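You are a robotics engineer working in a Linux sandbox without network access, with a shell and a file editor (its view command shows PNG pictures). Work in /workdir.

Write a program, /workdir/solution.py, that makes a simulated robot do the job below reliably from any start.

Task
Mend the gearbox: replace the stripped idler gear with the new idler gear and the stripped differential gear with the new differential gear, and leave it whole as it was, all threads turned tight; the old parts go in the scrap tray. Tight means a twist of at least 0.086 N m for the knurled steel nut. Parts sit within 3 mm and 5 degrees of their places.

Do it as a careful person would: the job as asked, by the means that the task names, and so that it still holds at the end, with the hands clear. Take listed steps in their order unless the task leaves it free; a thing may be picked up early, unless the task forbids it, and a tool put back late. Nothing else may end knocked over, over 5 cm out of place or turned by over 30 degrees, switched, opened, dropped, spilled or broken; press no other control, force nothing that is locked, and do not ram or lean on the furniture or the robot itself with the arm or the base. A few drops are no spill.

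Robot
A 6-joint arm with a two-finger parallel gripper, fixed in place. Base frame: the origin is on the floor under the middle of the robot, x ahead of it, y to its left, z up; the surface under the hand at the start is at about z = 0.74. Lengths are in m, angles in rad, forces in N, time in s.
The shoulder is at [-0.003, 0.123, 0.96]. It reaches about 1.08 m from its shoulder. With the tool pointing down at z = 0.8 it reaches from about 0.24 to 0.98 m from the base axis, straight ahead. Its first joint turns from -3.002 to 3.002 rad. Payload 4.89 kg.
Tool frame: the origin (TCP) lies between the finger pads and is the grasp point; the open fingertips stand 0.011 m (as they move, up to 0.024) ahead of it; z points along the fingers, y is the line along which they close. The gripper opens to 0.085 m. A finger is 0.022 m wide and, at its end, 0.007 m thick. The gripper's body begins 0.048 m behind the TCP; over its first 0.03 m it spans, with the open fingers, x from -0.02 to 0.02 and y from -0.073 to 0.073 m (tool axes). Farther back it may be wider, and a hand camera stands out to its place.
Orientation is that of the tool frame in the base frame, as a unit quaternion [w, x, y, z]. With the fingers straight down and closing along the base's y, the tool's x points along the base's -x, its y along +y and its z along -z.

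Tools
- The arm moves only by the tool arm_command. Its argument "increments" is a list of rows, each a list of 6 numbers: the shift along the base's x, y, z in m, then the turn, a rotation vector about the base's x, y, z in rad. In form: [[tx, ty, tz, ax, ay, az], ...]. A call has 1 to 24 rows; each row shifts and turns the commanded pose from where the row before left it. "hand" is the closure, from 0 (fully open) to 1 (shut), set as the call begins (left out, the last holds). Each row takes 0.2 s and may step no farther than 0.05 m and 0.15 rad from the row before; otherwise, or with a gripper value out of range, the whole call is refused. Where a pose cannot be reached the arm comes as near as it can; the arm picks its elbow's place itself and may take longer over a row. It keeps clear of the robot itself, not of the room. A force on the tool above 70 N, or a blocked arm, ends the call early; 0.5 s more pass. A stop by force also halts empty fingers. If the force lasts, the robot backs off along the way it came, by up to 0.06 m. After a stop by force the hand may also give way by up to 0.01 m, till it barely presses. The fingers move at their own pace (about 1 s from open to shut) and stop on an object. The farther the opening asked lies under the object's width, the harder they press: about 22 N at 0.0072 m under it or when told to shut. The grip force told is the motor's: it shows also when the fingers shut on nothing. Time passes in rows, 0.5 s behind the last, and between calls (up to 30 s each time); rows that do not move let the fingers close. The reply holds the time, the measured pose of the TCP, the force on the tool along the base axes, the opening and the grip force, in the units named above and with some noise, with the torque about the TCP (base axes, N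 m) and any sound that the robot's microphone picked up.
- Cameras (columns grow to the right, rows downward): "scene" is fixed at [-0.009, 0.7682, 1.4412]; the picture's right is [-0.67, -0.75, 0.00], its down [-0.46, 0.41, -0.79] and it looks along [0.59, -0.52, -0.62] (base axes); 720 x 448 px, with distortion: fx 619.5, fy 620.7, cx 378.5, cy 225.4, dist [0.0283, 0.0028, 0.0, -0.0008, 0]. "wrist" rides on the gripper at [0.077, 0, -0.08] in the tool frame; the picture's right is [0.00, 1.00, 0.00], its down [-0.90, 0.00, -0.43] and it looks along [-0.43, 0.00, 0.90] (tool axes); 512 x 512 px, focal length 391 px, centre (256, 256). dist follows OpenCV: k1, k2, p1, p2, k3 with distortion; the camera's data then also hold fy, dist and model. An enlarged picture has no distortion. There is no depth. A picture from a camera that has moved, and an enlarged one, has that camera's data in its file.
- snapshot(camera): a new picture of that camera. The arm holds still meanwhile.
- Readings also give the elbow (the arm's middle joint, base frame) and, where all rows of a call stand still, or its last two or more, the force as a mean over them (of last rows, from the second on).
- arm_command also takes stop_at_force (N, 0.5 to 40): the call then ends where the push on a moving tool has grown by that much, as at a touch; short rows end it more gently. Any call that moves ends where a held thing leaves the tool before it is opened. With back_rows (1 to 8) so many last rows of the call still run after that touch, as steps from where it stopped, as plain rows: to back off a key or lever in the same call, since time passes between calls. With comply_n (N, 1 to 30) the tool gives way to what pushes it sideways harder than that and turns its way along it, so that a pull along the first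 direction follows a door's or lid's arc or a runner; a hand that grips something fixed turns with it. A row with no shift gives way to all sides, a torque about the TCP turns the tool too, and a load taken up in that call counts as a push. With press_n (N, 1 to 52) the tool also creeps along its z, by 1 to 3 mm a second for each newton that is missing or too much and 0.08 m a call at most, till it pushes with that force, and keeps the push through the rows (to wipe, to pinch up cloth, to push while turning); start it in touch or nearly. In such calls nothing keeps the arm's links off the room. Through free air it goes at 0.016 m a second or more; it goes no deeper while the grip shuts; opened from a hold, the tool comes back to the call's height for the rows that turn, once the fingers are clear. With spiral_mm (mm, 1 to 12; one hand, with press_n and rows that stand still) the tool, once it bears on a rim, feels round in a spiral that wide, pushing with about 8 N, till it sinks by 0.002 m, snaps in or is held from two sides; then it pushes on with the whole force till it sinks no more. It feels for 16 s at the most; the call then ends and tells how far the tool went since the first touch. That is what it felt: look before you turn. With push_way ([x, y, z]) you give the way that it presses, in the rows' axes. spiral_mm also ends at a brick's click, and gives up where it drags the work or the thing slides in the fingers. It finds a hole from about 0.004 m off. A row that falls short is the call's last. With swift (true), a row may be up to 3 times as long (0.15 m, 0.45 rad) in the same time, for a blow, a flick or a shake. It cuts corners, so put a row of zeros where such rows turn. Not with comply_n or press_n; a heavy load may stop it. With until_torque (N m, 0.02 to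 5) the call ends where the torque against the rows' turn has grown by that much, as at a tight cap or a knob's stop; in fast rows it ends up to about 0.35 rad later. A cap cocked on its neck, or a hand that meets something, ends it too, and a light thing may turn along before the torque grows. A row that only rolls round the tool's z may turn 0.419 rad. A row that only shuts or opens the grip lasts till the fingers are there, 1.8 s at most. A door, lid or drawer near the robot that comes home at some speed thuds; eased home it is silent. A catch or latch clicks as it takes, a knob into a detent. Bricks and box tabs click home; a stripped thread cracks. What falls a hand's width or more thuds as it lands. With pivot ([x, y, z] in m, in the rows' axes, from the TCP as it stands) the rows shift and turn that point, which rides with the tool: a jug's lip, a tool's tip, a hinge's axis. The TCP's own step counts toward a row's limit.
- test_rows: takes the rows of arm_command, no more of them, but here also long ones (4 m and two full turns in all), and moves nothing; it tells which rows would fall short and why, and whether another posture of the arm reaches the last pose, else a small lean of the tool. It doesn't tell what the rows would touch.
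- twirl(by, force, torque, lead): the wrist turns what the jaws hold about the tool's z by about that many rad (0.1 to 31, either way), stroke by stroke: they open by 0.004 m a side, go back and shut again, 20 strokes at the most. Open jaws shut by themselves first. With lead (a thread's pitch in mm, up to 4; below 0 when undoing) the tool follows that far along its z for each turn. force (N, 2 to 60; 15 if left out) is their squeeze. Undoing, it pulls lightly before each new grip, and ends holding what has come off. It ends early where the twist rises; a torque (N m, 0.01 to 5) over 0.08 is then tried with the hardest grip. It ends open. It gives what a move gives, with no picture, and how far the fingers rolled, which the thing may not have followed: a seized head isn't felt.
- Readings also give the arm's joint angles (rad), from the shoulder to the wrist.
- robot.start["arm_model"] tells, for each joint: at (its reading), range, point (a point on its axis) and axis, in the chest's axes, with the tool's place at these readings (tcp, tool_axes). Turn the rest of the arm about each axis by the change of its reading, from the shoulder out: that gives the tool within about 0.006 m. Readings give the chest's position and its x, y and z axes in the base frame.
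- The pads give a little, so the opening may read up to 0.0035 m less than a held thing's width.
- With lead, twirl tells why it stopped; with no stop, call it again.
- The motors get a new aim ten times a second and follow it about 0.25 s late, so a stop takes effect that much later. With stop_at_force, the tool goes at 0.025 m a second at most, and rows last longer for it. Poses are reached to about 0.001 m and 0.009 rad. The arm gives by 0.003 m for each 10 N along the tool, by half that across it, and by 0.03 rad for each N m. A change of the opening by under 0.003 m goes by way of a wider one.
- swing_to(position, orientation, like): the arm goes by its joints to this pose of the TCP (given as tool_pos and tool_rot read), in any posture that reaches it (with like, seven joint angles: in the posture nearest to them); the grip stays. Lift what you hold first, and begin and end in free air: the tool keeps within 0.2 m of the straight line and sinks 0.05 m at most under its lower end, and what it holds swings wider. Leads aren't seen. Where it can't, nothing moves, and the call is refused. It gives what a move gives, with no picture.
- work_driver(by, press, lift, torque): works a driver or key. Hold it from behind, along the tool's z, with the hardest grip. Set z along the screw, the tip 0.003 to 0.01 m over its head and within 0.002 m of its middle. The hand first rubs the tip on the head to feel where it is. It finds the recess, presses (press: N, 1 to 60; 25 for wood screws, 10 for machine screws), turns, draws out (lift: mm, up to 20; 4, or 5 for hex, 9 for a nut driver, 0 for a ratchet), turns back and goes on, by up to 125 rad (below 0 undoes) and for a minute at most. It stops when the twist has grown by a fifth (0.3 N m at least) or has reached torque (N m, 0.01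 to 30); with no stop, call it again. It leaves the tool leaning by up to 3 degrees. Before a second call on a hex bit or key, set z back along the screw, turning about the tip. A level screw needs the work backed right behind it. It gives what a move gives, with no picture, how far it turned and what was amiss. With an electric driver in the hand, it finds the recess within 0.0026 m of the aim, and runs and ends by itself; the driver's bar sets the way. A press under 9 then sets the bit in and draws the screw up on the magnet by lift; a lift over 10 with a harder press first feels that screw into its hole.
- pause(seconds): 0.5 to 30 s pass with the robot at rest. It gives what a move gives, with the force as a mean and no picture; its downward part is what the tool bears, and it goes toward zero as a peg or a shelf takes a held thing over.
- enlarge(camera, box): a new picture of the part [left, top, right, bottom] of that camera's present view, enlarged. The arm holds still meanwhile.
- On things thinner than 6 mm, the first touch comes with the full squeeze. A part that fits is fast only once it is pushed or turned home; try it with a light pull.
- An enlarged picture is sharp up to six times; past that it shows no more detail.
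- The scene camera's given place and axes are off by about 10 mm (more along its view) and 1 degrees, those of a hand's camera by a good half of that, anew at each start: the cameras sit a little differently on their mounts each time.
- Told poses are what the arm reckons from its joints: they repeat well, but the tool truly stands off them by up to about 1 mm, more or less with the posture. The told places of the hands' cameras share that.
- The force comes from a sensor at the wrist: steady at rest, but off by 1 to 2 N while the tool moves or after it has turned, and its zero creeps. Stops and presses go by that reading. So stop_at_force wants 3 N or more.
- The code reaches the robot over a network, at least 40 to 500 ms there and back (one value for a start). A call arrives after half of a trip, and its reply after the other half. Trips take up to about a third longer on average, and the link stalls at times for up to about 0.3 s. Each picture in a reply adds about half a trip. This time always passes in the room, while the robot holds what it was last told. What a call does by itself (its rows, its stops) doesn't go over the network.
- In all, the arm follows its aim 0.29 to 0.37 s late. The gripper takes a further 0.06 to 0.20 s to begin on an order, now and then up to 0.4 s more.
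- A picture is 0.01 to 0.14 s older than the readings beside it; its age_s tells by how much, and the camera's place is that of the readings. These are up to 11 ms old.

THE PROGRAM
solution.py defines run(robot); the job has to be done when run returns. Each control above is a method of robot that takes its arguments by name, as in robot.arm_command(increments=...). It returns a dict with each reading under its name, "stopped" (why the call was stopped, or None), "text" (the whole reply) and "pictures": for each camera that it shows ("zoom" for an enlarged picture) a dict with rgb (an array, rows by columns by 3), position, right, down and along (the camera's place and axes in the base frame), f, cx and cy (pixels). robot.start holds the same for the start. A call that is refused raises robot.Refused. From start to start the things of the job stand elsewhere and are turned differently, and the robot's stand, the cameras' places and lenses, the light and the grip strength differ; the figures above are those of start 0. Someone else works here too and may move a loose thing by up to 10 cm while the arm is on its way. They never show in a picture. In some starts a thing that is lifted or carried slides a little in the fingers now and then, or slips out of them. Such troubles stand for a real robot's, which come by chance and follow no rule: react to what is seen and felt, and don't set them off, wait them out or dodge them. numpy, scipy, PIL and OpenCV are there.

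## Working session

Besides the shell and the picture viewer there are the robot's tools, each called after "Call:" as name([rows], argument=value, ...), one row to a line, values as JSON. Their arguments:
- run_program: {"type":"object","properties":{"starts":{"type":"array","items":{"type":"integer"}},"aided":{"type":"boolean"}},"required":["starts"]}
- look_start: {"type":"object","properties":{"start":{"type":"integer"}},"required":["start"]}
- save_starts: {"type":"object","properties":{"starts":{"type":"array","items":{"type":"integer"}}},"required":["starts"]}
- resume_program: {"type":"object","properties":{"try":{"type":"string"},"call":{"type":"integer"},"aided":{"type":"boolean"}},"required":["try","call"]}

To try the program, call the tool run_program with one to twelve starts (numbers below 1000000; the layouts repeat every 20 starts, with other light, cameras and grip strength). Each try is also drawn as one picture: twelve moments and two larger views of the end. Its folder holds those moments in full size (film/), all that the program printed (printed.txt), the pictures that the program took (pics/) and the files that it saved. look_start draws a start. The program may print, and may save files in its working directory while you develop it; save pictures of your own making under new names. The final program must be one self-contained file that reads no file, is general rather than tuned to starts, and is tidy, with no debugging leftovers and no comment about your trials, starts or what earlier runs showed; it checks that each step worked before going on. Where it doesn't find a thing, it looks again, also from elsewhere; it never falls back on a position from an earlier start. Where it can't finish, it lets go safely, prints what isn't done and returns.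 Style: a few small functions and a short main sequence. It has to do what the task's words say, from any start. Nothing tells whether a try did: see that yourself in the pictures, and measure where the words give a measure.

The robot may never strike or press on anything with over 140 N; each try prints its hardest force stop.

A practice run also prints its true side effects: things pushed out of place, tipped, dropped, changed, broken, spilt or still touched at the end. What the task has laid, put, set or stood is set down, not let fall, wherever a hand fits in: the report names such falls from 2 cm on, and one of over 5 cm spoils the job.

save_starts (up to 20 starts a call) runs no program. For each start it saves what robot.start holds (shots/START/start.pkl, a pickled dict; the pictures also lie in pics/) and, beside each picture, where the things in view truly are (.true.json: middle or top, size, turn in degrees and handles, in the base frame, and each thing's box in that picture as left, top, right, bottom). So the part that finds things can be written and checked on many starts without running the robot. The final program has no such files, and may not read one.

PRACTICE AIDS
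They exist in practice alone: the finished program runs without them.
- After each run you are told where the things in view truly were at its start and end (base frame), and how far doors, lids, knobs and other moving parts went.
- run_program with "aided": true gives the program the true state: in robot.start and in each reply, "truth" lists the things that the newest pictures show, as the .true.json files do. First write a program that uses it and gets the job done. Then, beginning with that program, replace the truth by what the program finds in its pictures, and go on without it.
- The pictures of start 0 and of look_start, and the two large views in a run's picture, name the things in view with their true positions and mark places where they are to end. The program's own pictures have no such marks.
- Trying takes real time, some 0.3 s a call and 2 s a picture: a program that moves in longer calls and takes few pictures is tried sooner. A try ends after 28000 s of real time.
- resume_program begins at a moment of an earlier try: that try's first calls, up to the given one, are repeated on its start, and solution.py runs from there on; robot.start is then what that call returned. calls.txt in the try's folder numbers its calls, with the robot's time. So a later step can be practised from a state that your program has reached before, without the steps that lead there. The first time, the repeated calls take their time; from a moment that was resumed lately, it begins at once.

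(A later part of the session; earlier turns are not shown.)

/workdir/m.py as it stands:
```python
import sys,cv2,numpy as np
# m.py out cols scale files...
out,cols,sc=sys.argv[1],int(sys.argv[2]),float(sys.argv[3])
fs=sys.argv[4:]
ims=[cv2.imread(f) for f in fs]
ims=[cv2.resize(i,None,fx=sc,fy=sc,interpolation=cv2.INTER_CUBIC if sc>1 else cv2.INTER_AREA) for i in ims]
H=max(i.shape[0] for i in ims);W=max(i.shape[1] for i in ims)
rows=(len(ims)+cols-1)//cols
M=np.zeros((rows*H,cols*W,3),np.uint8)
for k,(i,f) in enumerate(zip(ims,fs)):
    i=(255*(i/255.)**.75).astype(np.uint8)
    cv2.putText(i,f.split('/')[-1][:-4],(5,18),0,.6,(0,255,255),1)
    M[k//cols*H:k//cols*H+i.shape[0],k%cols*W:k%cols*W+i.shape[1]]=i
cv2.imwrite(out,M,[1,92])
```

Call:
run_program(starts=[2,3,8,10,13,18,5,7], aided=true)

```text
start 2: the program ran to its end; ended at 52 s after 36 calls; force stops 0; side effects: none; picture: runs/010_start2/film.png
truly, at the start (base frame, m): idler gear middle [0.477, 0.253, 0.756], turned -30.0 degrees; differential gear middle [0.554, 0.048, 0.759], turned 65.0 degrees; gearbox cover middle [0.544, 0.369, 0.772], turned -90.0 degrees; spur gear middle [0.544, 0.407, 0.8], turned -90.0 degrees; knurled steel nut middle [0.544, 0.435, 0.787], turned -90.0 degrees; knurled steel nut middle [0.544, 0.303, 0.787], turned -90.0 degrees; knurled steel nut middle [0.544, 0.407, 0.811], turned -90.0 degrees; stripped differential gear middle [0.544, 0.345, 0.777], turned -90.0 degrees; scrap top [0.604, 0.581, 0.753], turned -90.0 degrees; gearbox case middle [0.544, 0.371, 0.782], turned -90.0 degrees; gearbox board middle [0.569, 0.366, 0.747], turned -90.0 degrees; gearbox leaflet middle [0.829, 0.473, 0.873], turned -89.0 degrees
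truly, at the end (base frame, m): idler gear middle [0.477, 0.253, 0.756], turned -30.0 degrees; differential gear middle [0.554, 0.048, 0.759], turned 65.0 degrees; gearbox cover middle [0.544, 0.369, 0.772], turned -90.0 degrees; spur gear middle [0.544, 0.407, 0.8], turned -90.0 degrees; knurled steel nut middle [0.544, 0.435, 0.787], turned -90.0 degrees; knurled steel nut middle [0.544, 0.303, 0.787], turned -90.0 degrees; knurled steel nut middle [0.544, 0.407, 0.811], turned -90.0 degrees; stripped differential gear middle [0.544, 0.345, 0.777], turned -90.0 degrees; scrap top [0.604, 0.581, 0.753], turned -90.0 degrees; gearbox case middle [0.544, 0.371, 0.782], turned -90.0 degrees; gearbox board middle [0.569, 0.366, 0.747], turned -90.0 degrees
4, 0.369, 0.772] yaw -90.0 tilt 0
      spur gear [0.544, 0.407, 0.8] yaw -90.0 tilt 0
      knurled steel nut [0.544, 0.435, 0.787] yaw -90.0 tilt 0
      knurled steel nut [0.544, 0.303, 0.787] yaw -90.0 tilt 0
      knurled steel nut [0.544, 0.407, 0.811] yaw -90.0 tilt 0
      stripped differential gear [0.544, 0.345, 0.777] yaw -90.0 tilt 0
      gearbox case [0.544, 0.371, 0.782] yaw -90.0 tilt 0
go t=8.6 p=[0.4639, 0.1689, 1.0002] yaw=0.000 z=[-0.002  0.004] F=[0.2, 0.1, -0.2] T=[-0.03, 0.04, 0.01] gap=0.0853 g=0.0 
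go t=11.1 p=[0.4636, 0.3693, 1.0001] yaw=-0.000 z=[-0.002 -0.002] F=[0.0, -0.6, -0.4] T=[0.06, -0.01, 0.01] gap=0.0853 g=0.0 
go t=13.5 p=[0.5433, 0.5697, 1.0001] yaw=-0.000 z=[-0.002 -0.004] F=[0.2, -0.5, -0.9] T=[0.07, 0.02, 0.01] gap=0.0853 g=0.0 
go t=15.8 p=[0.5436, 0.3687, 0.9199] yaw=0.000 z=[0.    0.004] F=[-0.2, 0.3, -0.2] T=[-0.07, -0.02, 0.01] gap=0.0853 g=0.1 
go t=19.1 p=[0.5437, 0.369, 0.8851] yaw=-1.572 z=[-0.006  0.   ] F=[-0.4, 0.2, -0.8] T=[0.05, 0.01, 0.07] gap=0.0853 g=0.1 
go t=22.9 p=[0.5438, 0.369, 0.8853] yaw=0.000 z=[ 0.002 -0.002] F=[0.1, 0.0, 0.0] T=[-0.01, 0.02, 0.0] gap=0.0853 g=0.0 
go t=26.6 p=[0.5438, 0.3691, 0.8853] yaw=1.571 z=[-0.001  0.004] F=[0.8, -1.0, 0.6] T=[0.07, 0.04, -0.05] gap=0.0853 g=0.0 
go t=30.4 p=[0.5434, 0.3688, 0.9197] yaw=0.000 z=[ 0.006 -0.002] F=[-0.2, -0.2, -0.3] T=[0.01, -0.01, -0.01] gap=0.0853 g=0.1 
go t=32.0 p=[0.4437, 0.3693, 1.0005] yaw=0.002 z=[0.006 0.   ] F=[-0.5, 0.1, -0.6] T=[0.0, -0.05, 0.0] gap=0.0853 g=0.0 
go t=34.0 p=[0.4767, 0.2526, 0.9499] yaw=0.000 z=[-0.002  0.006] F=[0.1, 0.0, -0.4] T=[-0.01, 0.03, 0.0] gap=0.0853 g=0.1 
go t=35.3 p=[0.4769, 0.2529, 0.87] yaw=0.002 z=[-0.002  0.002] F=[0.3, -0.2, 0.2] T=[0.03, 0.04, 0.01] gap=0.0853 g=0.0 
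go t=39.5 p=[0.4771, 0.253, 0.8702] yaw=1.571 z=[-0.004  0.001] F=[0.6, -0.8, 0.8] T=[0.04, 0.03, -0.05] gap=0.0853 g=0.0 
go t=41.3 p=[0.4771, 0.2529, 0.9504] yaw=1.568 z=[-0.004  0.001] F=[1.1, -1.0, 0.7] T=[0.07, 0.13, -0.05] gap=0.0853 g=0.1 
go t=44.6 p=[0.5535, 0.0477, 0.9503] yaw=-0.002 z=[0.    0.006] F=[-0.3, 0.2, -0.2] T=[-0.04, -0.03, 0.01] gap=0.0853 g=0.1 
go t=45.9 p=[0.5542, 0.0476, 0.87] yaw=0.000 z=[ 0.    -0.002] F=[0.1, 0.2, -0.2] T=[-0.03, 0.01, 0.02] gap=0.0853 g=0.0 
go t=50.1 p=[0.5539, 0.0479, 0.8702] yaw=1.568 z=[0.    0.003] F=[0.9, -0.9, 0.6] T=[0.05, 0.08, -0.03] gap=0.0853 g=0.1 
go t=51.8 p=[0.5536, 0.0481, 0.95] yaw=1.568 z=[0.001 0.004] F=[0.9, -0.5, 0.5] T=[0.0, 0.08, -0.06] gap=0.0853 g=0.1

start 3: the program ran to its end; ended at 50 s after 36 calls; force stops 0; side effects: none; picture: runs/010_start3/film.png
truly, at the start (base frame, m): idler gear middle [0.298, -0.688, 0.756], turned 63.0 degrees; differential gear middle [0.054, -0.535, 0.76], turned -97.0 degrees; gearbox cover middle [0.369, -0.594, 0.772], turned 180.0 degrees; spur gear middle [0.407, -0.594, 0.8], turned -180.0 degrees; knurled steel nut middle [0.435, -0.594, 0.787], turned 180.0 degrees; knurled steel nut middle [0.303, -0.594, 0.787], turned 180.0 degrees; knurled steel nut middle [0.407, -0.594, 0.811], turned 180.0 degrees; stripped differential gear middle [0.345, -0.594, 0.777], turned -180.0 degrees; scrap top [0.581, -0.654, 0.753], turned -180.0 degrees; gearbox case middle [0.371, -0.594, 0.782], turned 180.0 degrees; scrap tray middle [0.581, -0.654, 0.76], turned -180.0 degrees; gearbox board middle [0.366, -0.619, 0.747], turned -180.0 degrees
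truly, at the end (base frame, m): idler gear middle [0.298, -0.688, 0.756], turned 63.0 degrees; differential gear middle [0.054, -0.535, 0.76], turned -97.0 degrees; gearbox cover middle [0.369, -0.594, 0.772], turned 180.0 degrees; spur gear middle [0.407, -0.594, 0.8], turned -180.0 degrees; knurled steel nut middle [0.435, -0.594, 0.787], turned 180.0 degrees; knurled steel nut middle [0.303, -0.594, 0.787], turned 180.0 degrees; knurled steel nut middle [0.407, -0.594, 0.811], turned 180.0 degrees; stripped differential gear middle [0.345, -0.594, 0.777], turned -180.0 degrees; scrap top [0.581, -0.654, 0.753], turned -180.0 degrees; gearbox case middle [0.371, -0.594, 0.782], turned 180.0 degrees; gearbox board middle [0.366, -0.619, 0.747], turned -180.0 degrees
     spur gear [0.407, -0.594, 0.8] yaw -180.0 tilt 0
      knurled steel nut [0.435, -0.594, 0.787] yaw 180.0 tilt 0
      knurled steel nut [0.303, -0.594, 0.787] yaw 180.0 tilt 0
      knurled steel nut [0.407, -0.594, 0.811] yaw 180.0 tilt 0
      stripped differential gear [0.345, -0.594, 0.777] yaw -180.0 tilt 0
      gearbox case [0.371, -0.594, 0.782] yaw 180.0 tilt 0
go t=8.9 p=[0.1683, -0.5141, 1.0] yaw=-1.567 z=[ 0.007 -0.001] F=[1.0, -1.9, -1.6] T=[0.25, 0.02, -0.07] gap=0.0851 g=0.1 
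go t=11.1 p=[0.3689, -0.5135, 1.0003] yaw=-1.568 z=[-0.001  0.001] F=[0.6, -2.5, -1.5] T=[0.34, -0.06, -0.08] gap=0.0851 g=0.1 
go t=13.3 p=[0.569, -0.5938, 1.0001] yaw=-1.568 z=[0. 0.] F=[0.9, -2.2, -1.2] T=[0.26, 0.02, -0.07] gap=0.0851 g=0.0 
go t=15.5 p=[0.3684, -0.5938, 0.9202] yaw=-1.568 z=[0.003 0.   ] F=[0.9, -2.2, -1.3] T=[0.3, -0.01, -0.07] gap=0.0851 g=0.2 
go t=18.7 p=[0.3687, -0.5936, 0.8854] yaw=-3.140 z=[-0.     0.002] F=[1.6, -2.9, -1.9] T=[0.37, 0.04, -0.09] gap=0.0851 g=0.1 
go t=22.3 p=[0.3687, -0.5934, 0.8854] yaw=-1.571 z=[0. 0.] F=[0.7, -2.1, -1.2] T=[0.28, -0.04, -0.07] gap=0.0851 g=0.1 
go t=25.9 p=[0.3687, -0.5934, 0.8852] yaw=0.000 z=[0.    0.002] F=[-0.4, -0.6, 0.1] T=[0.07, -0.04, 0.01] gap=0.0851 g=0.1 
go t=29.4 p=[0.3692, -0.5943, 0.9201] yaw=-1.568 z=[-0.001 -0.001] F=[0.7, -2.0, -1.7] T=[0.25, -0.04, -0.09] gap=0.0851 g=0.0 
go t=30.8 p=[0.3688, -0.4936, 1.0003] yaw=-1.568 z=[-0.003 -0.006] F=[0.9, -2.1, -1.8] T=[0.28, -0.01, -0.07] gap=0.0851 g=0.1 
go t=33.0 p=[0.2974, -0.6881, 0.9506] yaw=-1.568 z=[-0.003 -0.   ] F=[1.0, -1.6, -1.6] T=[0.2, 0.02, -0.07] gap=0.0851 g=0.1 
go t=34.2 p=[0.2973, -0.6879, 0.8705] yaw=-1.568 z=[-0.001 -0.001] F=[0.7, -2.4, -1.4] T=[0.3, -0.02, -0.07] gap=0.0851 g=0.0 
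go t=38.0 p=[0.2973, -0.6881, 0.8703] yaw=0.002 z=[0.004 0.   ] F=[-0.7, -0.2, -0.3] T=[0.02, -0.11, 0.01] gap=0.0851 g=0.0 
go t=39.6 p=[0.2983, -0.6879, 0.9499] yaw=0.000 z=[ 0.004 -0.002] F=[-0.5, -0.2, 0.2] T=[0.03, -0.07, 0.0] gap=0.0851 g=0.1 
go t=42.9 p=[0.054, -0.5353, 0.9501] yaw=-1.568 z=[ 0.007 -0.001] F=[0.7, -2.3, -1.4] T=[0.3, -0.05, -0.07] gap=0.0851 g=0.1 
go t=44.1 p=[0.0539, -0.5357, 0.8704] yaw=-1.568 z=[0. 0.] F=[0.6, -2.0, -1.1] T=[0.25, -0.04, -0.07] gap=0.0851 g=0.1 
go t=47.9 p=[0.054, -0.5358, 0.8705] yaw=-0.002 z=[0.002 0.002] F=[-0.2, 0.0, 0.1] T=[-0.01, -0.01, 0.01] gap=0.0851 g=0.1 
go t=49.5 p=[0.0543, -0.5355, 0.9502] yaw=-0.004 z=[ 0.002 -0.   ] F=[-0.2, -0.6, -0.2] T=[0.09, -0.03, 0.0] gap=0.0851 g=0.0

start 8: the program ran to its end; ended at 52 s after 36 calls; force stops 0; side effects: none; picture: runs/010_start8/film.png
truly, at the start (base frame, m): idler gear middle [0.333, -0.545, 0.752], turned -169.0 degrees; differential gear middle [0.026, -0.649, 0.763], turned 75.0 degrees; gearbox cover middle [0.319, -0.644, 0.772], turned 180.0 degrees; spur gear middle [0.357, -0.644, 0.8], turned -180.0 degrees; knurled steel nut middle [0.385, -0.644, 0.787], turned 180.0 degrees; knurled steel nut middle [0.253, -0.644, 0.787], turned 180.0 degrees; knurled steel nut middle [0.357, -0.644, 0.811], turned 180.0 degrees; stripped differential gear middle [0.295, -0.644, 0.777], turned -180.0 degrees; scrap top [0.531, -0.704, 0.753], turned -180.0 degrees
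truly, at the end (base frame, m): idler gear middle [0.333, -0.545, 0.752], turned -169.0 degrees; differential gear middle [0.026, -0.649, 0.763], turned 75.0 degrees; gearbox cover middle [0.319, -0.644, 0.772], turned 180.0 degrees; spur gear middle [0.357, -0.644, 0.8], turned -180.0 degrees; knurled steel nut middle [0.385, -0.644, 0.787], turned 180.0 degrees; knurled steel nut middle [0.253, -0.644, 0.787], turned 180.0 degrees; knurled steel nut middle [0.357, -0.644, 0.811], turned 180.0 degrees; stripped differential gear middle [0.295, -0.644, 0.777], turned -180.0 degrees; scrap top [0.531, -0.704, 0.753], turned -180.0 degrees; gearbox case middle [0.321, -0.644, 0.782], turned 180.0 degrees; gearbox board middle [0.316, -0.669, 0.747], turned -180.0 degrees; gearbox leaflet middle [0.344, -0.935, 0.873], turned 172.0 degrees
ur gear [0.357, -0.644, 0.8] yaw -180.0 tilt 0
      knurled steel nut [0.385, -0.644, 0.787] yaw 180.0 tilt 0
      knurled steel nut [0.253, -0.644, 0.787] yaw 180.0 tilt 0
      knurled steel nut [0.357, -0.644, 0.811] yaw 180.0 tilt 0
      stripped differential gear [0.295, -0.644, 0.777] yaw -180.0 tilt 0
      gearbox case [0.321, -0.644, 0.782] yaw 180.0 tilt 0
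go t=9.2 p=[0.1182, -0.5642, 1.0] yaw=-1.568 z=[0.006 0.003] F=[0.2, 1.1, -2.9] T=[-0.13, 0.03, -0.04] gap=0.0851 g=0.1 
go t=11.7 p=[0.3195, -0.5639, 0.9999] yaw=-1.568 z=[-0.     0.003] F=[0.4, 1.1, -3.1] T=[-0.14, 0.04, -0.04] gap=0.0851 g=0.1 
go t=14.1 p=[0.5189, -0.6435, 0.9998] yaw=-1.568 z=[0.001 0.004] F=[0.0, 0.8, -3.2] T=[-0.09, 0.0, -0.03] gap=0.0851 g=0.2 
go t=16.5 p=[0.3179, -0.6442, 0.9199] yaw=-1.568 z=[0.003 0.003] F=[0.8, 0.4, -3.3] T=[-0.04, 0.09, -0.03] gap=0.0851 g=0.0 
go t=19.8 p=[0.3185, -0.6444, 0.885] yaw=3.140 z=[0.004 0.002] F=[0.6, 0.6, -3.5] T=[-0.05, 0.06, -0.05] gap=0.0851 g=0.1 
go t=23.5 p=[0.3186, -0.6443, 0.8853] yaw=-1.571 z=[0.    0.003] F=[-0.1, 0.7, -3.0] T=[-0.09, -0.02, -0.02] gap=0.0851 g=0.1 
go t=27.2 p=[0.3186, -0.6444, 0.8853] yaw=0.004 z=[-0.004 -0.002] F=[0.4, 0.2, 0.4] T=[-0.03, 0.05, 0.01] gap=0.0851 g=0.0 
go t=30.9 p=[0.3186, -0.6443, 0.9197] yaw=-1.572 z=[-0.001 -0.001] F=[0.4, 0.0, -3.0] T=[0.01, 0.04, -0.05] gap=0.0851 g=0.0 
go t=32.4 p=[0.3187, -0.5436, 1.0] yaw=-1.574 z=[-0.001 -0.004] F=[0.4, 0.8, -3.9] T=[-0.08, 0.05, -0.02] gap=0.0851 g=0.0 
go t=34.1 p=[0.3327, -0.5449, 0.9503] yaw=-1.572 z=[-0.003  0.   ] F=[0.3, 0.7, -2.4] T=[-0.07, 0.03, -0.03] gap=0.0851 g=0.1 
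go t=35.4 p=[0.3328, -0.545, 0.8701] yaw=-1.572 z=[-0.003  0.   ] F=[0.4, 0.9, -3.2] T=[-0.1, 0.05, -0.03] gap=0.0851 g=0.1 
go t=39.4 p=[0.3327, -0.5449, 0.8704] yaw=-0.002 z=[-0.    -0.002] F=[0.1, 0.2, 0.9] T=[-0.02, 0.01, 0.02] gap=0.0851 g=0.1 
go t=41.1 p=[0.3327, -0.5447, 0.9507] yaw=-0.002 z=[-0.    -0.004] F=[0.2, -0.1, -0.2] T=[0.01, 0.02, 0.0] gap=0.0851 g=0.1 
go t=44.5 p=[0.0252, -0.6493, 0.9503] yaw=-1.571 z=[-0.004  0.001] F=[0.3, 0.6, -3.2] T=[-0.06, 0.03, -0.04] gap=0.0851 g=0.0 
go t=45.8 p=[0.0259, -0.6497, 0.8698] yaw=-1.571 z=[-0.001  0.004] F=[-0.2, 0.3, -3.1] T=[-0.04, -0.04, -0.03] gap=0.0851 g=0.0 
go t=50.0 p=[0.0254, -0.6498, 0.87] yaw=-0.002 z=[-0.004 -0.002] F=[-0.2, 0.1, 0.4] T=[-0.02, -0.04, 0.01] gap=0.0851 g=0.1 
go t=51.7 p=[0.0253, -0.6493, 0.9504] yaw=-0.004 z=[-0.006 -0.004] F=[0.1, -0.4, 0.0] T=[0.05, 0.01, 0.0] gap=0.0851 g=0.0

start 10: the program ran to its end; ended at 55 s after 36 calls; force stops 0; side effects: none; picture: runs/010_start10/film.png
truly, at the start (base frame, m): idler gear middle [0.382, 0.628, 0.756], turned -165.0 degrees; differential gear middle [0.281, 0.485, 0.76], turned 48.0 degrees; gearbox cover middle [0.23, 0.681, 0.772], turned -45.0 degrees; spur gear middle [0.203, 0.708, 0.8], turned -45.0 degrees; knurled steel nut middle [0.183, 0.728, 0.787], turned -45.0 degrees; knurled steel nut middle [0.276, 0.634, 0.787], turned -45.0 degrees; knurled steel nut middle [0.203, 0.708, 0.811], turned -45.0 degrees; stripped differential gear middle [0.247, 0.664, 0.777], turned -45.0 degrees; scrap top [0.122, 0.873, 0.753], turned -45.0 degrees
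truly, at the end (base frame, m): idler gear middle [0.382, 0.628, 0.756], turned -165.0 degrees; differential gear middle [0.281, 0.485, 0.76], turned 48.0 degrees; gearbox cover middle [0.23, 0.681, 0.772], turned -45.0 degrees; spur gear middle [0.203, 0.708, 0.8], turned -45.0 degrees; knurled steel nut middle [0.183, 0.728, 0.787], turned -45.0 degrees; knurled steel nut middle [0.276, 0.634, 0.787], turned -45.0 degrees; knurled steel nut middle [0.203, 0.708, 0.811], turned -45.0 degrees; stripped differential gear middle [0.247, 0.664, 0.777], turned -45.0 degrees; scrap top [0.122, 0.873, 0.753], turned -45.0 degrees; gearbox case middle [0.228, 0.682, 0.782], turned -45.0 degrees; gearbox board middle [0.25, 0.696, 0.747], turned -45.0 degrees
ver [0.23, 0.681, 0.772] yaw -45.0 tilt 0
      spur gear [0.203, 0.708, 0.8] yaw -45.0 tilt 0
      knurled steel nut [0.183, 0.728, 0.787] yaw -45.0 tilt 0
      knurled steel nut [0.276, 0.634, 0.787] yaw -45.0 tilt 0
      knurled steel nut [0.203, 0.708, 0.811] yaw -45.0 tilt 0
      stripped differential gear [0.247, 0.664, 0.777] yaw -45.0 tilt 0
      gearbox case [0.228, 0.682, 0.782] yaw -45.0 tilt 0
go t=9.2 p=[0.3149, 0.483, 1.0] yaw=0.781 z=[-0.002  0.006] F=[0.8, 0.7, -1.0] T=[-0.07, 0.05, 0.04] gap=0.0853 g=0.1 
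go t=11.7 p=[0.1727, 0.6248, 0.9997] yaw=0.781 z=[ 0.001 -0.002] F=[0.9, 0.7, -0.8] T=[-0.04, 0.05, 0.04] gap=0.0853 g=0.1 
go t=14.2 p=[0.0877, 0.8224, 0.9994] yaw=0.781 z=[ 0.001 -0.002] F=[0.9, 0.8, -1.5] T=[-0.03, 0.05, 0.04] gap=0.0853 g=0.1 
go t=16.6 p=[0.2294, 0.681, 0.9203] yaw=0.782 z=[-0.003  0.003] F=[0.7, 0.4, -1.0] T=[0.0, 0.01, 0.04] gap=0.0853 g=0.0 
go t=20.1 p=[0.2295, 0.6814, 0.8851] yaw=-0.789 z=[-0.002 -0.004] F=[-0.8, -0.9, 0.8] T=[0.08, -0.05, -0.04] gap=0.0853 g=0.0 
go t=24.1 p=[0.2294, 0.6816, 0.8855] yaw=0.786 z=[0.002 0.001] F=[1.0, 0.6, -0.8] T=[-0.03, 0.08, 0.04] gap=0.0853 g=0.0 
go t=27.9 p=[0.2293, 0.6812, 0.8856] yaw=2.356 z=[-0.004  0.002] F=[1.8, 1.7, -2.3] T=[-0.09, 0.08, 0.09] gap=0.0853 g=0.1 
go t=31.7 p=[0.2292, 0.6809, 0.9198] yaw=0.789 z=[0.006 0.002] F=[1.0, 0.8, -1.4] T=[-0.05, 0.07, 0.03] gap=0.0853 g=0.0 
go t=33.4 p=[0.1587, 0.61, 1.0001] yaw=0.781 z=[-0.001  0.002] F=[1.1, 0.9, -1.2] T=[-0.08, 0.1, 0.04] gap=0.0853 g=0.2 
go t=36.0 p=[0.3817, 0.6282, 0.9503] yaw=0.781 z=[-0.006 -0.   ] F=[0.7, 0.6, -1.4] T=[-0.03, 0.03, 0.03] gap=0.0853 g=0.1 
go t=37.4 p=[0.3817, 0.6283, 0.8704] yaw=0.781 z=[-0.004 -0.002] F=[1.2, 0.9, -0.8] T=[-0.06, 0.09, 0.05] gap=0.0853 g=0.1 
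go t=41.8 p=[0.3817, 0.6282, 0.8703] yaw=2.353 z=[-0.002 -0.004] F=[1.9, 1.5, -2.0] T=[-0.07, 0.09, 0.1] gap=0.0853 g=0.0 
go t=43.6 p=[0.3817, 0.6284, 0.9506] yaw=2.360 z=[0.001 0.002] F=[1.9, 1.7, -2.5] T=[-0.1, 0.09, 0.08] gap=0.0853 g=0.0 
go t=47.0 p=[0.2806, 0.4854, 0.9503] yaw=0.786 z=[0.003 0.003] F=[0.9, 1.2, -1.0] T=[-0.1, 0.07, 0.03] gap=0.0853 g=0.0 
go t=48.4 p=[0.2802, 0.485, 0.8698] yaw=0.789 z=[ 0.001 -0.002] F=[0.9, 0.5, -1.0] T=[-0.02, 0.05, 0.04] gap=0.0853 g=0.0 
go t=52.8 p=[0.2805, 0.4855, 0.8699] yaw=2.356 z=[-0.004  0.002] F=[2.2, 2.0, -2.1] T=[-0.14, 0.14, 0.1] gap=0.0853 g=0.0 
go t=54.8 p=[0.2802, 0.4855, 0.9501] yaw=2.353 z=[-0.003  0.003] F=[1.9, 2.2, -2.7] T=[-0.18, 0.1, 0.08] gap=0.0853 g=0.0

start 13: the program ran to its end; ended at 52 s after 36 calls; force stops 0; side effects: none; picture: runs/010_start13/film.png
truly, at the start (base frame, m): idler gear middle [0.209, -0.722, 0.756], turned -97.0 degrees; differential gear middle [0.048, -0.627, 0.763], turned 112.0 degrees; gearbox cover middle [0.319, -0.644, 0.772], turned 180.0 degrees; spur gear middle [0.357, -0.644, 0.8], turned -180.0 degrees; knurled steel nut middle [0.385, -0.644, 0.787], turned 180.0 degrees; knurled steel nut middle [0.253, -0.644, 0.787], turned 180.0 degrees; knurled steel nut middle [0.357, -0.644, 0.811], turned 180.0 degrees; stripped differential gear middle [0.295, -0.644, 0.777], turned -180.0 degrees; scrap top [0.531, -0.704, 0.753], turned -180.0 degrees
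truly, at the end (base frame, m): idler gear middle [0.209, -0.722, 0.756], turned -97.0 degrees; differential gear middle [0.048, -0.627, 0.763], turned 112.0 degrees; gearbox cover middle [0.319, -0.644, 0.772], turned 180.0 degrees; spur gear middle [0.357, -0.644, 0.8], turned -180.0 degrees; knurled steel nut middle [0.385, -0.644, 0.787], turned 180.0 degrees; knurled steel nut middle [0.253, -0.644, 0.787], turned 180.0 degrees; knurled steel nut middle [0.357, -0.644, 0.811], turned 180.0 degrees; stripped differential gear middle [0.295, -0.644, 0.777], turned -180.0 degrees; scrap top [0.531, -0.704, 0.753], turned -180.0 degrees; gearbox case middle [0.321, -0.644, 0.782], turned 180.0 degrees; gearbox board middle [0.316, -0.669, 0.747], turned -180.0 degrees
.0 tilt 0
      spur gear [0.357, -0.644, 0.8] yaw -180.0 tilt 0
      knurled steel nut [0.385, -0.644, 0.787] yaw 180.0 tilt 0
      knurled steel nut [0.253, -0.644, 0.787] yaw 180.0 tilt 0
      knurled steel nut [0.357, -0.644, 0.811] yaw 180.0 tilt 0
      stripped differential gear [0.295, -0.644, 0.777] yaw -180.0 tilt 0
      gearbox case [0.321, -0.644, 0.782] yaw 180.0 tilt 0
go t=11.1 p=[0.1197, -0.5642, 0.9997] yaw=-1.571 z=[0.    0.003] F=[1.8, -0.9, 0.6] T=[0.27, 0.22, 0.03] gap=0.0851 g=0.0 
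go t=13.8 p=[0.3179, -0.5647, 1.0002] yaw=-1.571 z=[0.001 0.004] F=[1.6, -1.2, 0.7] T=[0.3, 0.18, 0.01] gap=0.0851 g=0.0 
go t=15.7 p=[0.5189, -0.6443, 0.9997] yaw=-1.571 z=[-0.003  0.006] F=[1.2, -1.3, 0.2] T=[0.3, 0.13, 0.02] gap=0.0851 g=0.1 
go t=18.4 p=[0.3198, -0.6445, 0.92] yaw=-1.571 z=[0.    0.003] F=[1.3, -1.1, 0.2] T=[0.28, 0.14, 0.01] gap=0.0851 g=0.0 
go t=21.5 p=[0.3193, -0.6442, 0.8851] yaw=3.142 z=[0.006 0.002] F=[2.1, -1.8, 1.1] T=[0.46, 0.23, 0.05] gap=0.0851 g=0.2 
go t=24.8 p=[0.3195, -0.6442, 0.8853] yaw=-1.574 z=[0.    0.006] F=[1.1, -1.2, 0.8] T=[0.32, 0.12, 0.01] gap=0.0851 g=0.0 
go t=28.0 p=[0.3196, -0.6443, 0.8854] yaw=0.006 z=[-0.     0.002] F=[-0.1, -0.2, -0.4] T=[0.03, -0.01, 0.0] gap=0.0851 g=0.0 
go t=31.3 p=[0.3193, -0.6448, 0.9197] yaw=-1.571 z=[ 0.    -0.003] F=[1.6, -1.0, 0.3] T=[0.27, 0.17, 0.0] gap=0.0851 g=0.0 
go t=33.5 p=[0.319, -0.5455, 1.0002] yaw=-1.569 z=[-0.     0.003] F=[0.9, -1.0, 0.4] T=[0.27, 0.09, 0.02] gap=0.0851 g=0.1 
go t=36.2 p=[0.2098, -0.7228, 0.9507] yaw=-1.569 z=[0.001 0.001] F=[0.5, -0.8, 0.5] T=[0.24, 0.03, 0.0] gap=0.0851 g=0.1 
go t=37.3 p=[0.2095, -0.7229, 0.8706] yaw=-1.569 z=[0.001 0.001] F=[1.6, -1.4, 0.9] T=[0.32, 0.18, 0.01] gap=0.0851 g=0.0 
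go t=41.6 p=[0.2088, -0.7221, 0.8698] yaw=-0.002 z=[-0.004  0.002] F=[-0.2, 0.1, -0.1] T=[-0.02, -0.02, 0.0] gap=0.0851 g=0.0 
go t=42.9 p=[0.2092, -0.7225, 0.9503] yaw=-0.004 z=[-0.004  0.   ] F=[0.4, 0.3, -0.4] T=[-0.03, 0.04, 0.0] gap=0.0851 g=0.1 
go t=46.0 p=[0.0479, -0.6279, 0.9501] yaw=-1.571 z=[-0.004 -0.001] F=[1.0, -1.2, 0.2] T=[0.31, 0.11, 0.01] gap=0.0851 g=0.1 
go t=47.1 p=[0.0483, -0.6275, 0.8696] yaw=-1.569 z=[-0.006 -0.   ] F=[1.6, -2.6, 1.0] T=[0.48, 0.17, 0.03] gap=0.0851 g=0.1 
go t=50.5 p=[0.048, -0.6279, 0.8698] yaw=0.000 z=[-0.004  0.   ] F=[-1.0, 0.0, -0.6] T=[-0.02, -0.14, 0.02] gap=0.0851 g=0.0 
go t=51.8 p=[0.0482, -0.6278, 0.9497] yaw=0.000 z=[-0.002  0.   ] F=[-0.1, -0.1, -1.2] T=[0.01, -0.03, -0.01] gap=0.0851 g=0.1

start 18: the program ran to its end; ended at 58 s after 36 calls; force stops 0; side effects: none; picture: runs/010_start18/film.png
truly, at the start (base frame, m): idler gear middle [0.447, -0.569, 0.756], turned 72.0 degrees; differential gear middle [0.251, -0.548, 0.762], turned 147.0 degrees; gearbox cover middle [0.369, -0.644, 0.772], turned 180.0 degrees; spur gear middle [0.407, -0.644, 0.8], turned -180.0 degrees; knurled steel nut middle [0.435, -0.644, 0.787], turned 180.0 degrees; knurled steel nut middle [0.303, -0.644, 0.787], turned 180.0 degrees; knurled steel nut middle [0.407, -0.644, 0.811], turned 180.0 degrees; stripped differential gear middle [0.345, -0.644, 0.777], turned -180.0 degrees; scrap top [0.581, -0.704, 0.753], turned -180.0 degrees; gearbox case middle [0.371, -0.644, 0.782], turned 180.0 degrees; gearbox board middle [0.366, -0.669, 0.747], turned -180.0 degrees; scrap tray middle [0.581, -0.704, 0.76], turned -180.0 degrees
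truly, at the end (base frame, m): idler gear middle [0.447, -0.569, 0.756], turned 72.0 degrees; differential gear middle [0.251, -0.548, 0.762], turned 147.0 degrees; gearbox cover middle [0.369, -0.644, 0.772], turned 180.0 degrees; spur gear middle [0.407, -0.644, 0.8], turned -180.0 degrees; knurled steel nut middle [0.435, -0.644, 0.787], turned 180.0 degrees; knurled steel nut middle [0.303, -0.644, 0.787], turned 180.0 degrees; knurled steel nut middle [0.407, -0.644, 0.811], turned 180.0 degrees; stripped differential gear middle [0.345, -0.644, 0.777], turned -180.0 degrees; scrap top [0.581, -0.704, 0.753], turned -180.0 degrees; gearbox case middle [0.371, -0.644, 0.782], turned 180.0 degrees; gearbox board middle [0.366, -0.669, 0.747], turned -180.0 degrees; scrap tray middle [0.581, -0.704, 0.76], turned -180.0 degrees; gearbox leaflet middle [0.389, -0.948, 0.873], turned 166.0 degrees
  gearbox cover [0.369, -0.644, 0.772] yaw 180.0 tilt 0
      spur gear [0.407, -0.644, 0.8] yaw -180.0 tilt 0
      knurled steel nut [0.435, -0.644, 0.787] yaw 180.0 tilt 0
      knurled steel nut [0.303, -0.644, 0.787] yaw 180.0 tilt 0
      knurled steel nut [0.407, -0.644, 0.811] yaw 180.0 tilt 0
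      stripped differential gear [0.345, -0.644, 0.777] yaw -180.0 tilt 0
      gearbox case [0.371, -0.644, 0.782] yaw 180.0 tilt 0
go t=10.2 p=[0.1683, -0.564, 1.0004] yaw=-1.569 z=[-0.001  0.004] F=[0.9, -0.8, 3.3] T=[0.13, 0.13, 0.04] gap=0.085 g=0.1 
go t=12.8 p=[0.3692, -0.5633, 1.0004] yaw=-1.571 z=[0. 0.] F=[0.3, -0.9, 3.3] T=[0.12, 0.03, 0.05] gap=0.085 g=0.0 
go t=16.2 p=[0.5686, -0.6448, 1.0001] yaw=-1.571 z=[0.003 0.   ] F=[0.3, -0.1, 2.8] T=[0.02, 0.04, 0.04] gap=0.085 g=0.1 
go t=19.6 p=[0.3695, -0.6439, 0.9196] yaw=-1.571 z=[0.003 0.   ] F=[0.6, -0.7, 2.8] T=[0.09, 0.06, 0.05] gap=0.085 g=0.2 
go t=22.9 p=[0.3695, -0.6439, 0.885] yaw=3.142 z=[0.    0.002] F=[0.1, -0.9, 3.9] T=[0.13, 0.0, 0.07] gap=0.085 g=0.1 
go t=26.9 p=[0.3696, -0.6437, 0.885] yaw=-1.571 z=[0. 0.] F=[0.1, -0.4, 3.5] T=[0.06, 0.0, 0.05] gap=0.085 g=0.0 
go t=30.7 p=[0.3697, -0.6436, 0.8849] yaw=0.002 z=[-0.     0.002] F=[0.1, -0.5, 0.2] T=[0.08, 0.01, 0.01] gap=0.085 g=0.1 
go t=34.6 p=[0.3696, -0.6434, 0.9202] yaw=-1.571 z=[-0.001 -0.001] F=[0.1, -0.5, 2.5] T=[0.09, 0.0, 0.02] gap=0.085 g=0.0 
go t=36.2 p=[0.3696, -0.5441, 1.0002] yaw=-1.568 z=[-0.003 -0.006] F=[0.2, -0.2, 2.7] T=[0.04, 0.0, 0.03] gap=0.085 g=0.0 
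go t=39.3 p=[0.4467, -0.5692, 0.95] yaw=-1.569 z=[-0.001 -0.001] F=[0.6, -0.4, 2.7] T=[0.06, 0.07, 0.04] gap=0.085 g=0.1 
go t=40.6 p=[0.4465, -0.5687, 0.8702] yaw=-1.569 z=[-0.001 -0.001] F=[0.6, -0.2, 3.0] T=[0.02, 0.07, 0.06] gap=0.085 g=0.1 
go t=45.0 p=[0.4465, -0.5688, 0.8704] yaw=0.004 z=[0.004 0.   ] F=[0.6, -0.4, -0.3] T=[0.07, 0.08, 0.01] gap=0.085 g=0.0 
go t=46.9 p=[0.4465, -0.569, 0.9504] yaw=0.002 z=[ 0.004 -0.002] F=[0.5, -0.4, -0.3] T=[0.08, 0.07, 0.0] gap=0.085 g=0.1 
go t=50.2 p=[0.2511, -0.5485, 0.9506] yaw=-1.568 z=[ 0.001 -0.004] F=[0.4, -1.0, 2.9] T=[0.16, 0.04, 0.03] gap=0.085 g=0.0 
go t=51.6 p=[0.2509, -0.5486, 0.8701] yaw=-1.565 z=[-0.001 -0.001] F=[0.1, -0.8, 3.5] T=[0.11, 0.0, 0.05] gap=0.085 g=0.1 
go t=56.0 p=[0.2511, -0.5484, 0.8701] yaw=0.002 z=[0.004 0.002] F=[0.9, -0.4, 0.4] T=[0.06, 0.13, 0.01] gap=0.085 g=0.0 
go t=57.9 p=[0.2511, -0.5485, 0.9499] yaw=0.002 z=[0.004 0.   ] F=[0.5, -0.5, -0.1] T=[0.08, 0.07, 0.0] gap=0.085 g=0.0

start 5: the program ran to its end; ended at 52 s after 36 calls; force stops 0; side effects: none; picture: runs/010_start5/film.png
truly, at the start (base frame, m): idler gear middle [0.467, -0.543, 0.747], turned 70.0 degrees; differential gear middle [0.445, -0.418, 0.763], turned -78.0 degrees; gearbox cover middle [0.681, -0.301, 0.772], turned -135.0 degrees; spur gear middle [0.708, -0.274, 0.8], turned -135.0 degrees; knurled steel nut middle [0.728, -0.254, 0.787], turned -135.0 degrees; knurled steel nut middle [0.634, -0.347, 0.787], turned -135.0 degrees; knurled steel nut middle [0.708, -0.274, 0.811], turned -135.0 degrees; stripped differential gear middle [0.664, -0.318, 0.777], turned -135.0 degrees; scrap top [0.873, -0.193, 0.753], turned -135.0 degrees
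truly, at the end (base frame, m): idler gear middle [0.467, -0.543, 0.747], turned 70.0 degrees; differential gear middle [0.445, -0.418, 0.763], turned -78.0 degrees; gearbox cover middle [0.681, -0.301, 0.772], turned -135.0 degrees; spur gear middle [0.708, -0.274, 0.8], turned -135.0 degrees; knurled steel nut middle [0.728, -0.254, 0.787], turned -135.0 degrees; knurled steel nut middle [0.634, -0.347, 0.787], turned -135.0 degrees; knurled steel nut middle [0.708, -0.274, 0.811], turned -135.0 degrees; stripped differential gear middle [0.664, -0.318, 0.777], turned -135.0 degrees; scrap top [0.873, -0.193, 0.753], turned -135.0 degrees; gearbox case middle [0.682, -0.299, 0.782], turned -135.0 degrees; gearbox board middle [0.696, -0.32, 0.747], turned -135.0 degrees
      spur gear [0.708, -0.274, 0.8] yaw -135.0 tilt 0
      knurled steel nut [0.728, -0.254, 0.787] yaw -135.0 tilt 0
      knurled steel nut [0.634, -0.347, 0.787] yaw -135.0 tilt 0
      knurled steel nut [0.708, -0.274, 0.811] yaw -135.0 tilt 0
      stripped differential gear [0.664, -0.318, 0.777] yaw -135.0 tilt 0
      gearbox case [0.682, -0.299, 0.782] yaw -135.0 tilt 0
go t=8.2 p=[0.4825, -0.386, 0.9999] yaw=-0.786 z=[-0.001  0.003] F=[-1.8, 0.5, -1.1] T=[-0.11, -0.25, -0.01] gap=0.0852 g=0.0 
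go t=11.2 p=[0.6242, -0.2448, 1.0004] yaw=-0.784 z=[0.001 0.002] F=[-2.6, 0.4, -1.1] T=[-0.09, -0.39, 0.0] gap=0.0852 g=0.0 
go t=13.3 p=[0.8222, -0.1594, 1.0002] yaw=-0.786 z=[-0.002  0.001] F=[-1.5, 0.7, -1.1] T=[-0.14, -0.24, -0.02] gap=0.0852 g=0.1 
go t=16.4 p=[0.6818, -0.3008, 0.9206] yaw=-0.786 z=[0. 0.] F=[-2.1, 1.1, -0.7] T=[-0.2, -0.3, 0.0] gap=0.0852 g=0.1 
go t=19.6 p=[0.6809, -0.3004, 0.8853] yaw=-2.356 z=[0.001 0.003] F=[-5.5, 1.9, -1.8] T=[-0.34, -0.79, -0.01] gap=0.0852 g=0.0 
go t=23.1 p=[0.6813, -0.3007, 0.8855] yaw=-0.788 z=[-0.003 -0.001] F=[-1.2, 0.3, -0.3] T=[-0.06, -0.2, 0.01] gap=0.0852 g=0.2 
go t=26.7 p=[0.6812, -0.3007, 0.8856] yaw=0.788 z=[-0.002 -0.001] F=[3.2, -0.1, 0.5] T=[0.04, 0.48, 0.03] gap=0.0852 g=0.0 
go t=30.2 p=[0.6817, -0.3006, 0.9199] yaw=-0.781 z=[-0.001 -0.002] F=[-2.1, 0.4, -0.8] T=[-0.1, -0.33, -0.01] gap=0.0852 g=0.1 
go t=31.7 p=[0.6104, -0.2302, 1.0003] yaw=-0.780 z=[ 0.002 -0.005] F=[-1.4, 0.3, -1.2] T=[-0.07, -0.22, 0.0] gap=0.0852 g=0.0 
go t=34.6 p=[0.4667, -0.543, 0.9498] yaw=-0.780 z=[-0.001 -0.002] F=[-1.3, 1.1, -0.5] T=[-0.19, -0.22, 0.02] gap=0.0852 g=0.0 
go t=35.8 p=[0.4676, -0.5431, 0.8707] yaw=-0.780 z=[ 0.001 -0.003] F=[-1.7, 0.6, -1.4] T=[-0.12, -0.26, 0.0] gap=0.0852 g=0.0 
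go t=39.6 p=[0.4674, -0.543, 0.8698] yaw=0.788 z=[0.002 0.001] F=[2.9, 0.2, 0.6] T=[0.0, 0.42, 0.03] gap=0.0852 g=0.0 
go t=41.6 p=[0.4675, -0.5428, 0.9496] yaw=0.786 z=[ 0.004 -0.   ] F=[3.3, 0.3, 0.2] T=[-0.01, 0.48, 0.01] gap=0.0852 g=0.1 
go t=44.8 p=[0.4459, -0.4179, 0.9495] yaw=-0.786 z=[0.003 0.001] F=[-2.7, 0.0, -1.8] T=[-0.03, -0.4, 0.02] gap=0.0852 g=0.0 
go t=46.0 p=[0.4459, -0.4183, 0.8698] yaw=-0.784 z=[0.003 0.003] F=[-1.8, 1.2, -0.9] T=[-0.21, -0.26, 0.01] gap=0.0852 g=0.0 
go t=49.9 p=[0.4462, -0.4182, 0.87] yaw=0.788 z=[-0.002  0.006] F=[3.1, 0.1, 0.4] T=[0.03, 0.45, 0.03] gap=0.0852 g=0.1 
go t=51.5 p=[0.4449, -0.4178, 0.9498] yaw=0.786 z=[0. 0.] F=[3.4, 0.3, -0.2] T=[-0.02, 0.5, 0.02] gap=0.0852 g=0.0

start 7: the program ran to its end; ended at 50 s after 36 calls; force stops 0; side effects: none; picture: runs/010_start7/film.png
truly, at the start (base frame, m): idler gear middle [0.147, -0.669, 0.756], turned 89.0 degrees; differential gear middle [0.048, -0.558, 0.763], turned 135.0 degrees; gearbox cover middle [0.319, -0.594, 0.772], turned 180.0 degrees; spur gear middle [0.357, -0.594, 0.8], turned -180.0 degrees; knurled steel nut middle [0.385, -0.594, 0.787], turned 180.0 degrees; knurled steel nut middle [0.253, -0.594, 0.787], turned 180.0 degrees; knurled steel nut middle [0.357, -0.594, 0.811], turned 180.0 degrees; stripped differential gear middle [0.295, -0.594, 0.777], turned -180.0 degrees; scrap top [0.531, -0.654, 0.753], turned -180.0 degrees; gearbox case middle [0.321, -0.594, 0.782], turned 180.0 degrees; gearbox board middle [0.316, -0.619, 0.747], turned -180.0 degrees; scrap tray middle [0.531, -0.654, 0.76], turned -180.0 degrees; gearbox leaflet middle [0.343, -0.88, 0.873], turned 178.0 degrees
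truly, at the end (base frame, m): idler gear middle [0.147, -0.669, 0.756], turned 89.0 degrees; differential gear middle [0.048, -0.558, 0.763], turned 135.0 degrees; gearbox cover middle [0.319, -0.594, 0.772], turned 180.0 degrees; spur gear middle [0.357, -0.594, 0.8], turned -180.0 degrees; knurled steel nut middle [0.385, -0.594, 0.787], turned 180.0 degrees; knurled steel nut middle [0.253, -0.594, 0.787], turned 180.0 degrees; knurled steel nut middle [0.357, -0.594, 0.811], turned 180.0 degrees; stripped differential gear middle [0.295, -0.594, 0.777], turned -180.0 degrees; scrap top [0.531, -0.654, 0.753], turned -180.0 degrees; gearbox case middle [0.321, -0.594, 0.782], turned 180.0 degrees; gearbox board middle [0.316, -0.619, 0.747], turned -180.0 degrees; gearbox leaflet middle [0.343, -0.88, 0.873], turned 178.0 degrees
tilt 0
      spur gear [0.357, -0.594, 0.8] yaw -180.0 tilt 0
      knurled steel nut [0.385, -0.594, 0.787] yaw 180.0 tilt 0
      knurled steel nut [0.253, -0.594, 0.787] yaw 180.0 tilt 0
      knurled steel nut [0.357, -0.594, 0.811] yaw 180.0 tilt 0
      stripped differential gear [0.295, -0.594, 0.777] yaw -180.0 tilt 0
      gearbox case [0.321, -0.594, 0.782] yaw 180.0 tilt 0
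go t=8.8 p=[0.1193, -0.5139, 1.0006] yaw=-1.568 z=[0.001 0.001] F=[2.9, -1.0, -5.5] T=[0.23, 0.55, 0.1] gap=0.0851 g=0.1 
go t=11.0 p=[0.3195, -0.5134, 1.0] yaw=-1.568 z=[-0.001  0.001] F=[3.8, -0.7, -5.4] T=[0.17, 0.65, 0.11] gap=0.0851 g=0.0 
go t=13.9 p=[0.5187, -0.5943, 1.0009] yaw=-1.568 z=[-0.001  0.001] F=[3.1, -0.4, -5.1] T=[0.16, 0.58, 0.1] gap=0.0851 g=0.1 
go t=16.8 p=[0.3193, -0.594, 0.9206] yaw=-1.568 z=[-0.001  0.001] F=[3.7, -0.5, -5.1] T=[0.18, 0.64, 0.12] gap=0.0851 g=0.0 
go t=20.0 p=[0.3194, -0.5944, 0.8859] yaw=3.140 z=[ 0.004 -0.002] F=[4.1, -1.6, -7.4] T=[0.37, 0.78, 0.15] gap=0.0851 g=0.0 
go t=23.5 p=[0.3194, -0.5946, 0.8852] yaw=-1.572 z=[0.004 0.001] F=[3.7, -0.9, -5.1] T=[0.24, 0.66, 0.11] gap=0.0851 g=0.0 
go t=26.9 p=[0.3194, -0.5947, 0.8849] yaw=0.004 z=[0.002 0.004] F=[-0.5, -0.2, 0.0] T=[0.05, -0.05, 0.01] gap=0.0851 g=0.0 
go t=30.3 p=[0.3193, -0.594, 0.9206] yaw=-1.576 z=[ 0.001 -0.004] F=[3.2, -1.7, -5.6] T=[0.33, 0.58, 0.08] gap=0.0851 g=0.1 
go t=31.7 p=[0.3196, -0.4942, 1.0007] yaw=-1.574 z=[ 0.001 -0.007] F=[3.4, -1.2, -5.1] T=[0.28, 0.6, 0.09] gap=0.0851 g=0.1 
go t=33.9 p=[0.1469, -0.6698, 0.9498] yaw=-1.574 z=[ 0.003 -0.   ] F=[3.2, -1.0, -4.9] T=[0.23, 0.61, 0.12] gap=0.0851 g=0.2 
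go t=35.1 p=[0.1475, -0.6688, 0.8707] yaw=-1.574 z=[ 0.001 -0.001] F=[3.5, -0.8, -5.6] T=[0.2, 0.63, 0.14] gap=0.0851 g=0.0 
go t=38.9 p=[0.1477, -0.6694, 0.8702] yaw=0.000 z=[ 0.002 -0.002] F=[0.0, 0.4, -0.7] T=[-0.05, 0.03, 0.01] gap=0.0851 g=0.1 
go t=40.3 p=[0.1479, -0.6692, 0.9505] yaw=-0.002 z=[ 0.002 -0.002] F=[0.3, -0.3, -0.3] T=[0.05, 0.06, -0.01] gap=0.0851 g=0.2 
go t=43.5 p=[0.0495, -0.559, 0.9501] yaw=-1.571 z=[0. 0.] F=[3.2, -1.0, -5.4] T=[0.25, 0.59, 0.1] gap=0.0851 g=0.0 
go t=44.7 p=[0.0493, -0.5589, 0.8706] yaw=-1.568 z=[-0.     0.003] F=[3.2, -1.6, -5.9] T=[0.33, 0.57, 0.11] gap=0.0851 g=0.1 
go t=48.5 p=[0.0494, -0.5588, 0.8708] yaw=-0.000 z=[0.002 0.002] F=[0.1, -0.3, -0.1] T=[0.05, 0.02, 0.0] gap=0.0851 g=0.0 
go t=49.9 p=[0.0495, -0.5587, 0.9509] yaw=-0.004 z=[ 0.002 -0.   ] F=[-0.1, -0.1, -0.7] T=[0.02, 0.0, -0.02] gap=0.0851 g=0.0
```

```bash
cd /workdir && ls runs/010_start2/pics/*.png | xargs -n1 basename | tr '\n' ' '; fs=""; for s in 2 3 8 10 13 18 5 7; do P=runs/010_start$s/pics; fs="$fs $P/006_wrist.png $P/008_wrist.png $P/017_wrist.png"; done; python3 m.py v/a.jpg 6 .6 $fs
```

```text
000_scene.png 000_wrist.png 007_wrist.png 009_wrist.png 011_wrist.png 014_wrist.png 018_wrist.png 020_wrist.png 023_wrist.png 027_scene.png 030_wrist.png 031_zoom.png 034_zoom.png 039_wrist.png 040_zoom.png 043_zoom.png [ WARN:0@0.012] global loadsave.cpp:275 findDecoder imread_('runs/010_start2/pics/006_wrist.png'): can't open/read file: check file path/integrity
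[ WARN:0@0.012] global loadsave.cpp:275 findDecoder imread_('runs/010_start2/pics/008_wrist.png'): can't open/read file: check file path/integrity
[ WARN:0@0.012] global loadsave.cpp:275 findDecoder imread_('runs/010_start2/pics/017_wrist.png'): can't open/read file: check file path/integrity
[ WARN:0@0.012] global loadsave.cpp:275 findDecoder imread_('runs/010_start3/pics/006_wrist.png'): can't open/read file: check file path/integrity
[ WARN:0@0.012] global loadsave.cpp:275 findDecoder imread_('runs/010_start3/pics/008_wrist.png'): can't open/read file: check file path/integrity
[ WARN:0@0.012] global loadsave.cpp:275 findDecoder imread_('runs/010_start3/pics/017_wrist.png'): can't open/read file: check file path/integrity
[ WARN:0@0.012] global loadsave.cpp:275 findDecoder imread_('runs/010_start8/pics/006_wrist.png'): can't open/read file: check file path/integrity
[ WARN:0@0.012] global loadsave.cpp:275 findDecoder imread_('runs/010_start8/pics/008_wrist.png'): can't open/read file: check file path/integrity
[ WARN:0@0.012] global loadsave.cpp:275 findDecoder imread_('runs/010_start8/pics/017_wrist.png'): can't open/read file: check file path/integrity
[ WARN:0@0.012] global loadsave.cpp:275 findDecoder imread_('runs/010_start10/pics/006_wrist.png'): can't open/read file: check file path/integrity
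[ WARN:0@0.012] global loadsave.cpp:275 findDecoder imread_('runs/010_start10/pics/008_wrist.png'): can't open/read file: check file path/integrity
[ WARN:0@0.012] global loadsave.cpp:275 findDecoder imread_('runs/010_start10/pics/017_wrist.png'): can't open/read file: check file path/integrity
[ WARN:0@0.012] global loadsave.cpp:275 findDecoder imread_('runs/010_start13/pics/006_wrist.png'): can't open/read file: check file path/integrity
[ WARN:0@0.012] global loadsave.cpp:275 findDecoder imread_('runs/010_start13/pics/008_wrist.png'): can't open/read file: check file path/integrity
[ WARN:0@0.012] global loadsave.cpp:275 findDecoder imread_('runs/010_start13/pics/017_wrist.png'): can't open/read file: check file path/integrity
[ WARN:0@0.012] global loadsave.cpp:275 findDecoder imread_('runs/010_start18/pics/006_wrist.png'): can't open/read file: check file path/integrity
[ WARN:0@0.012] global loadsave.cpp:275 findDecoder imread_('runs/010_start18/pics/008_wrist.png'): can't open/read file: check file path/integrity
[ WARN:0@0.012] global loadsave.cpp:275 findDecoder imread_('runs/010_start18/pics/017_wrist.png'): can't open/read file: check file path/integrity
[ WARN:0@0.012] global loadsave.cpp:275 findDecoder imread_('runs/010_start5/pics/006_wrist.png'): can't open/read file: check file path/integrity
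[ WARN:0@0.012] global loadsave.cpp:275 findDecoder imread_('runs/010_start5/pics/008_wrist.png'): can't open/read file: check file path/integrity
[ WARN:0@0.012] global loadsave.cpp:275 findDecoder imread_('runs/010_start5/pics/017_wrist.png'): can't open/read file: check file path/integrity
[ WARN:0@0.012] global loadsave.cpp:275 findDecoder imread_('runs/010_start7/pics/006_wrist.png'): can't open/read file: check file path/integrity
[ WARN:0@0.012] global loadsave.cpp:275 findDecoder imread_('runs/010_start7/pics/008_wrist.png'): can't open/read file: check file path/integrity
[ WARN:0@0.012] global loadsave.cpp:275 findDecoder imread_('runs/010_start7/pics/017_wrist.png'): can't open/read file: check file path/integrity
Traceback (most recent call last):
  File "/workdir/m.py", line 6, in <module>
    ims=[cv2.resize(i,None,fx=sc,fy=sc,interpolation=cv2.INTER_CUBIC if sc>1 else cv2.INTER_AREA) for i in ims]
         ~~~~~~~~~~^^^^^^^^^^^^^^^^^^^^^^^^^^^^^^^^^^^^^^^^^^^^^^^^^^^^^^^^^^^^^^^^^^^^^^^^^^^^^^
cv2.error: OpenCV(4.12.0) /io/opencv/modules/imgproc/src/resize.cpp:4208: error: (-215:Assertion failed) !ssize.empty() in function 'resize'
```

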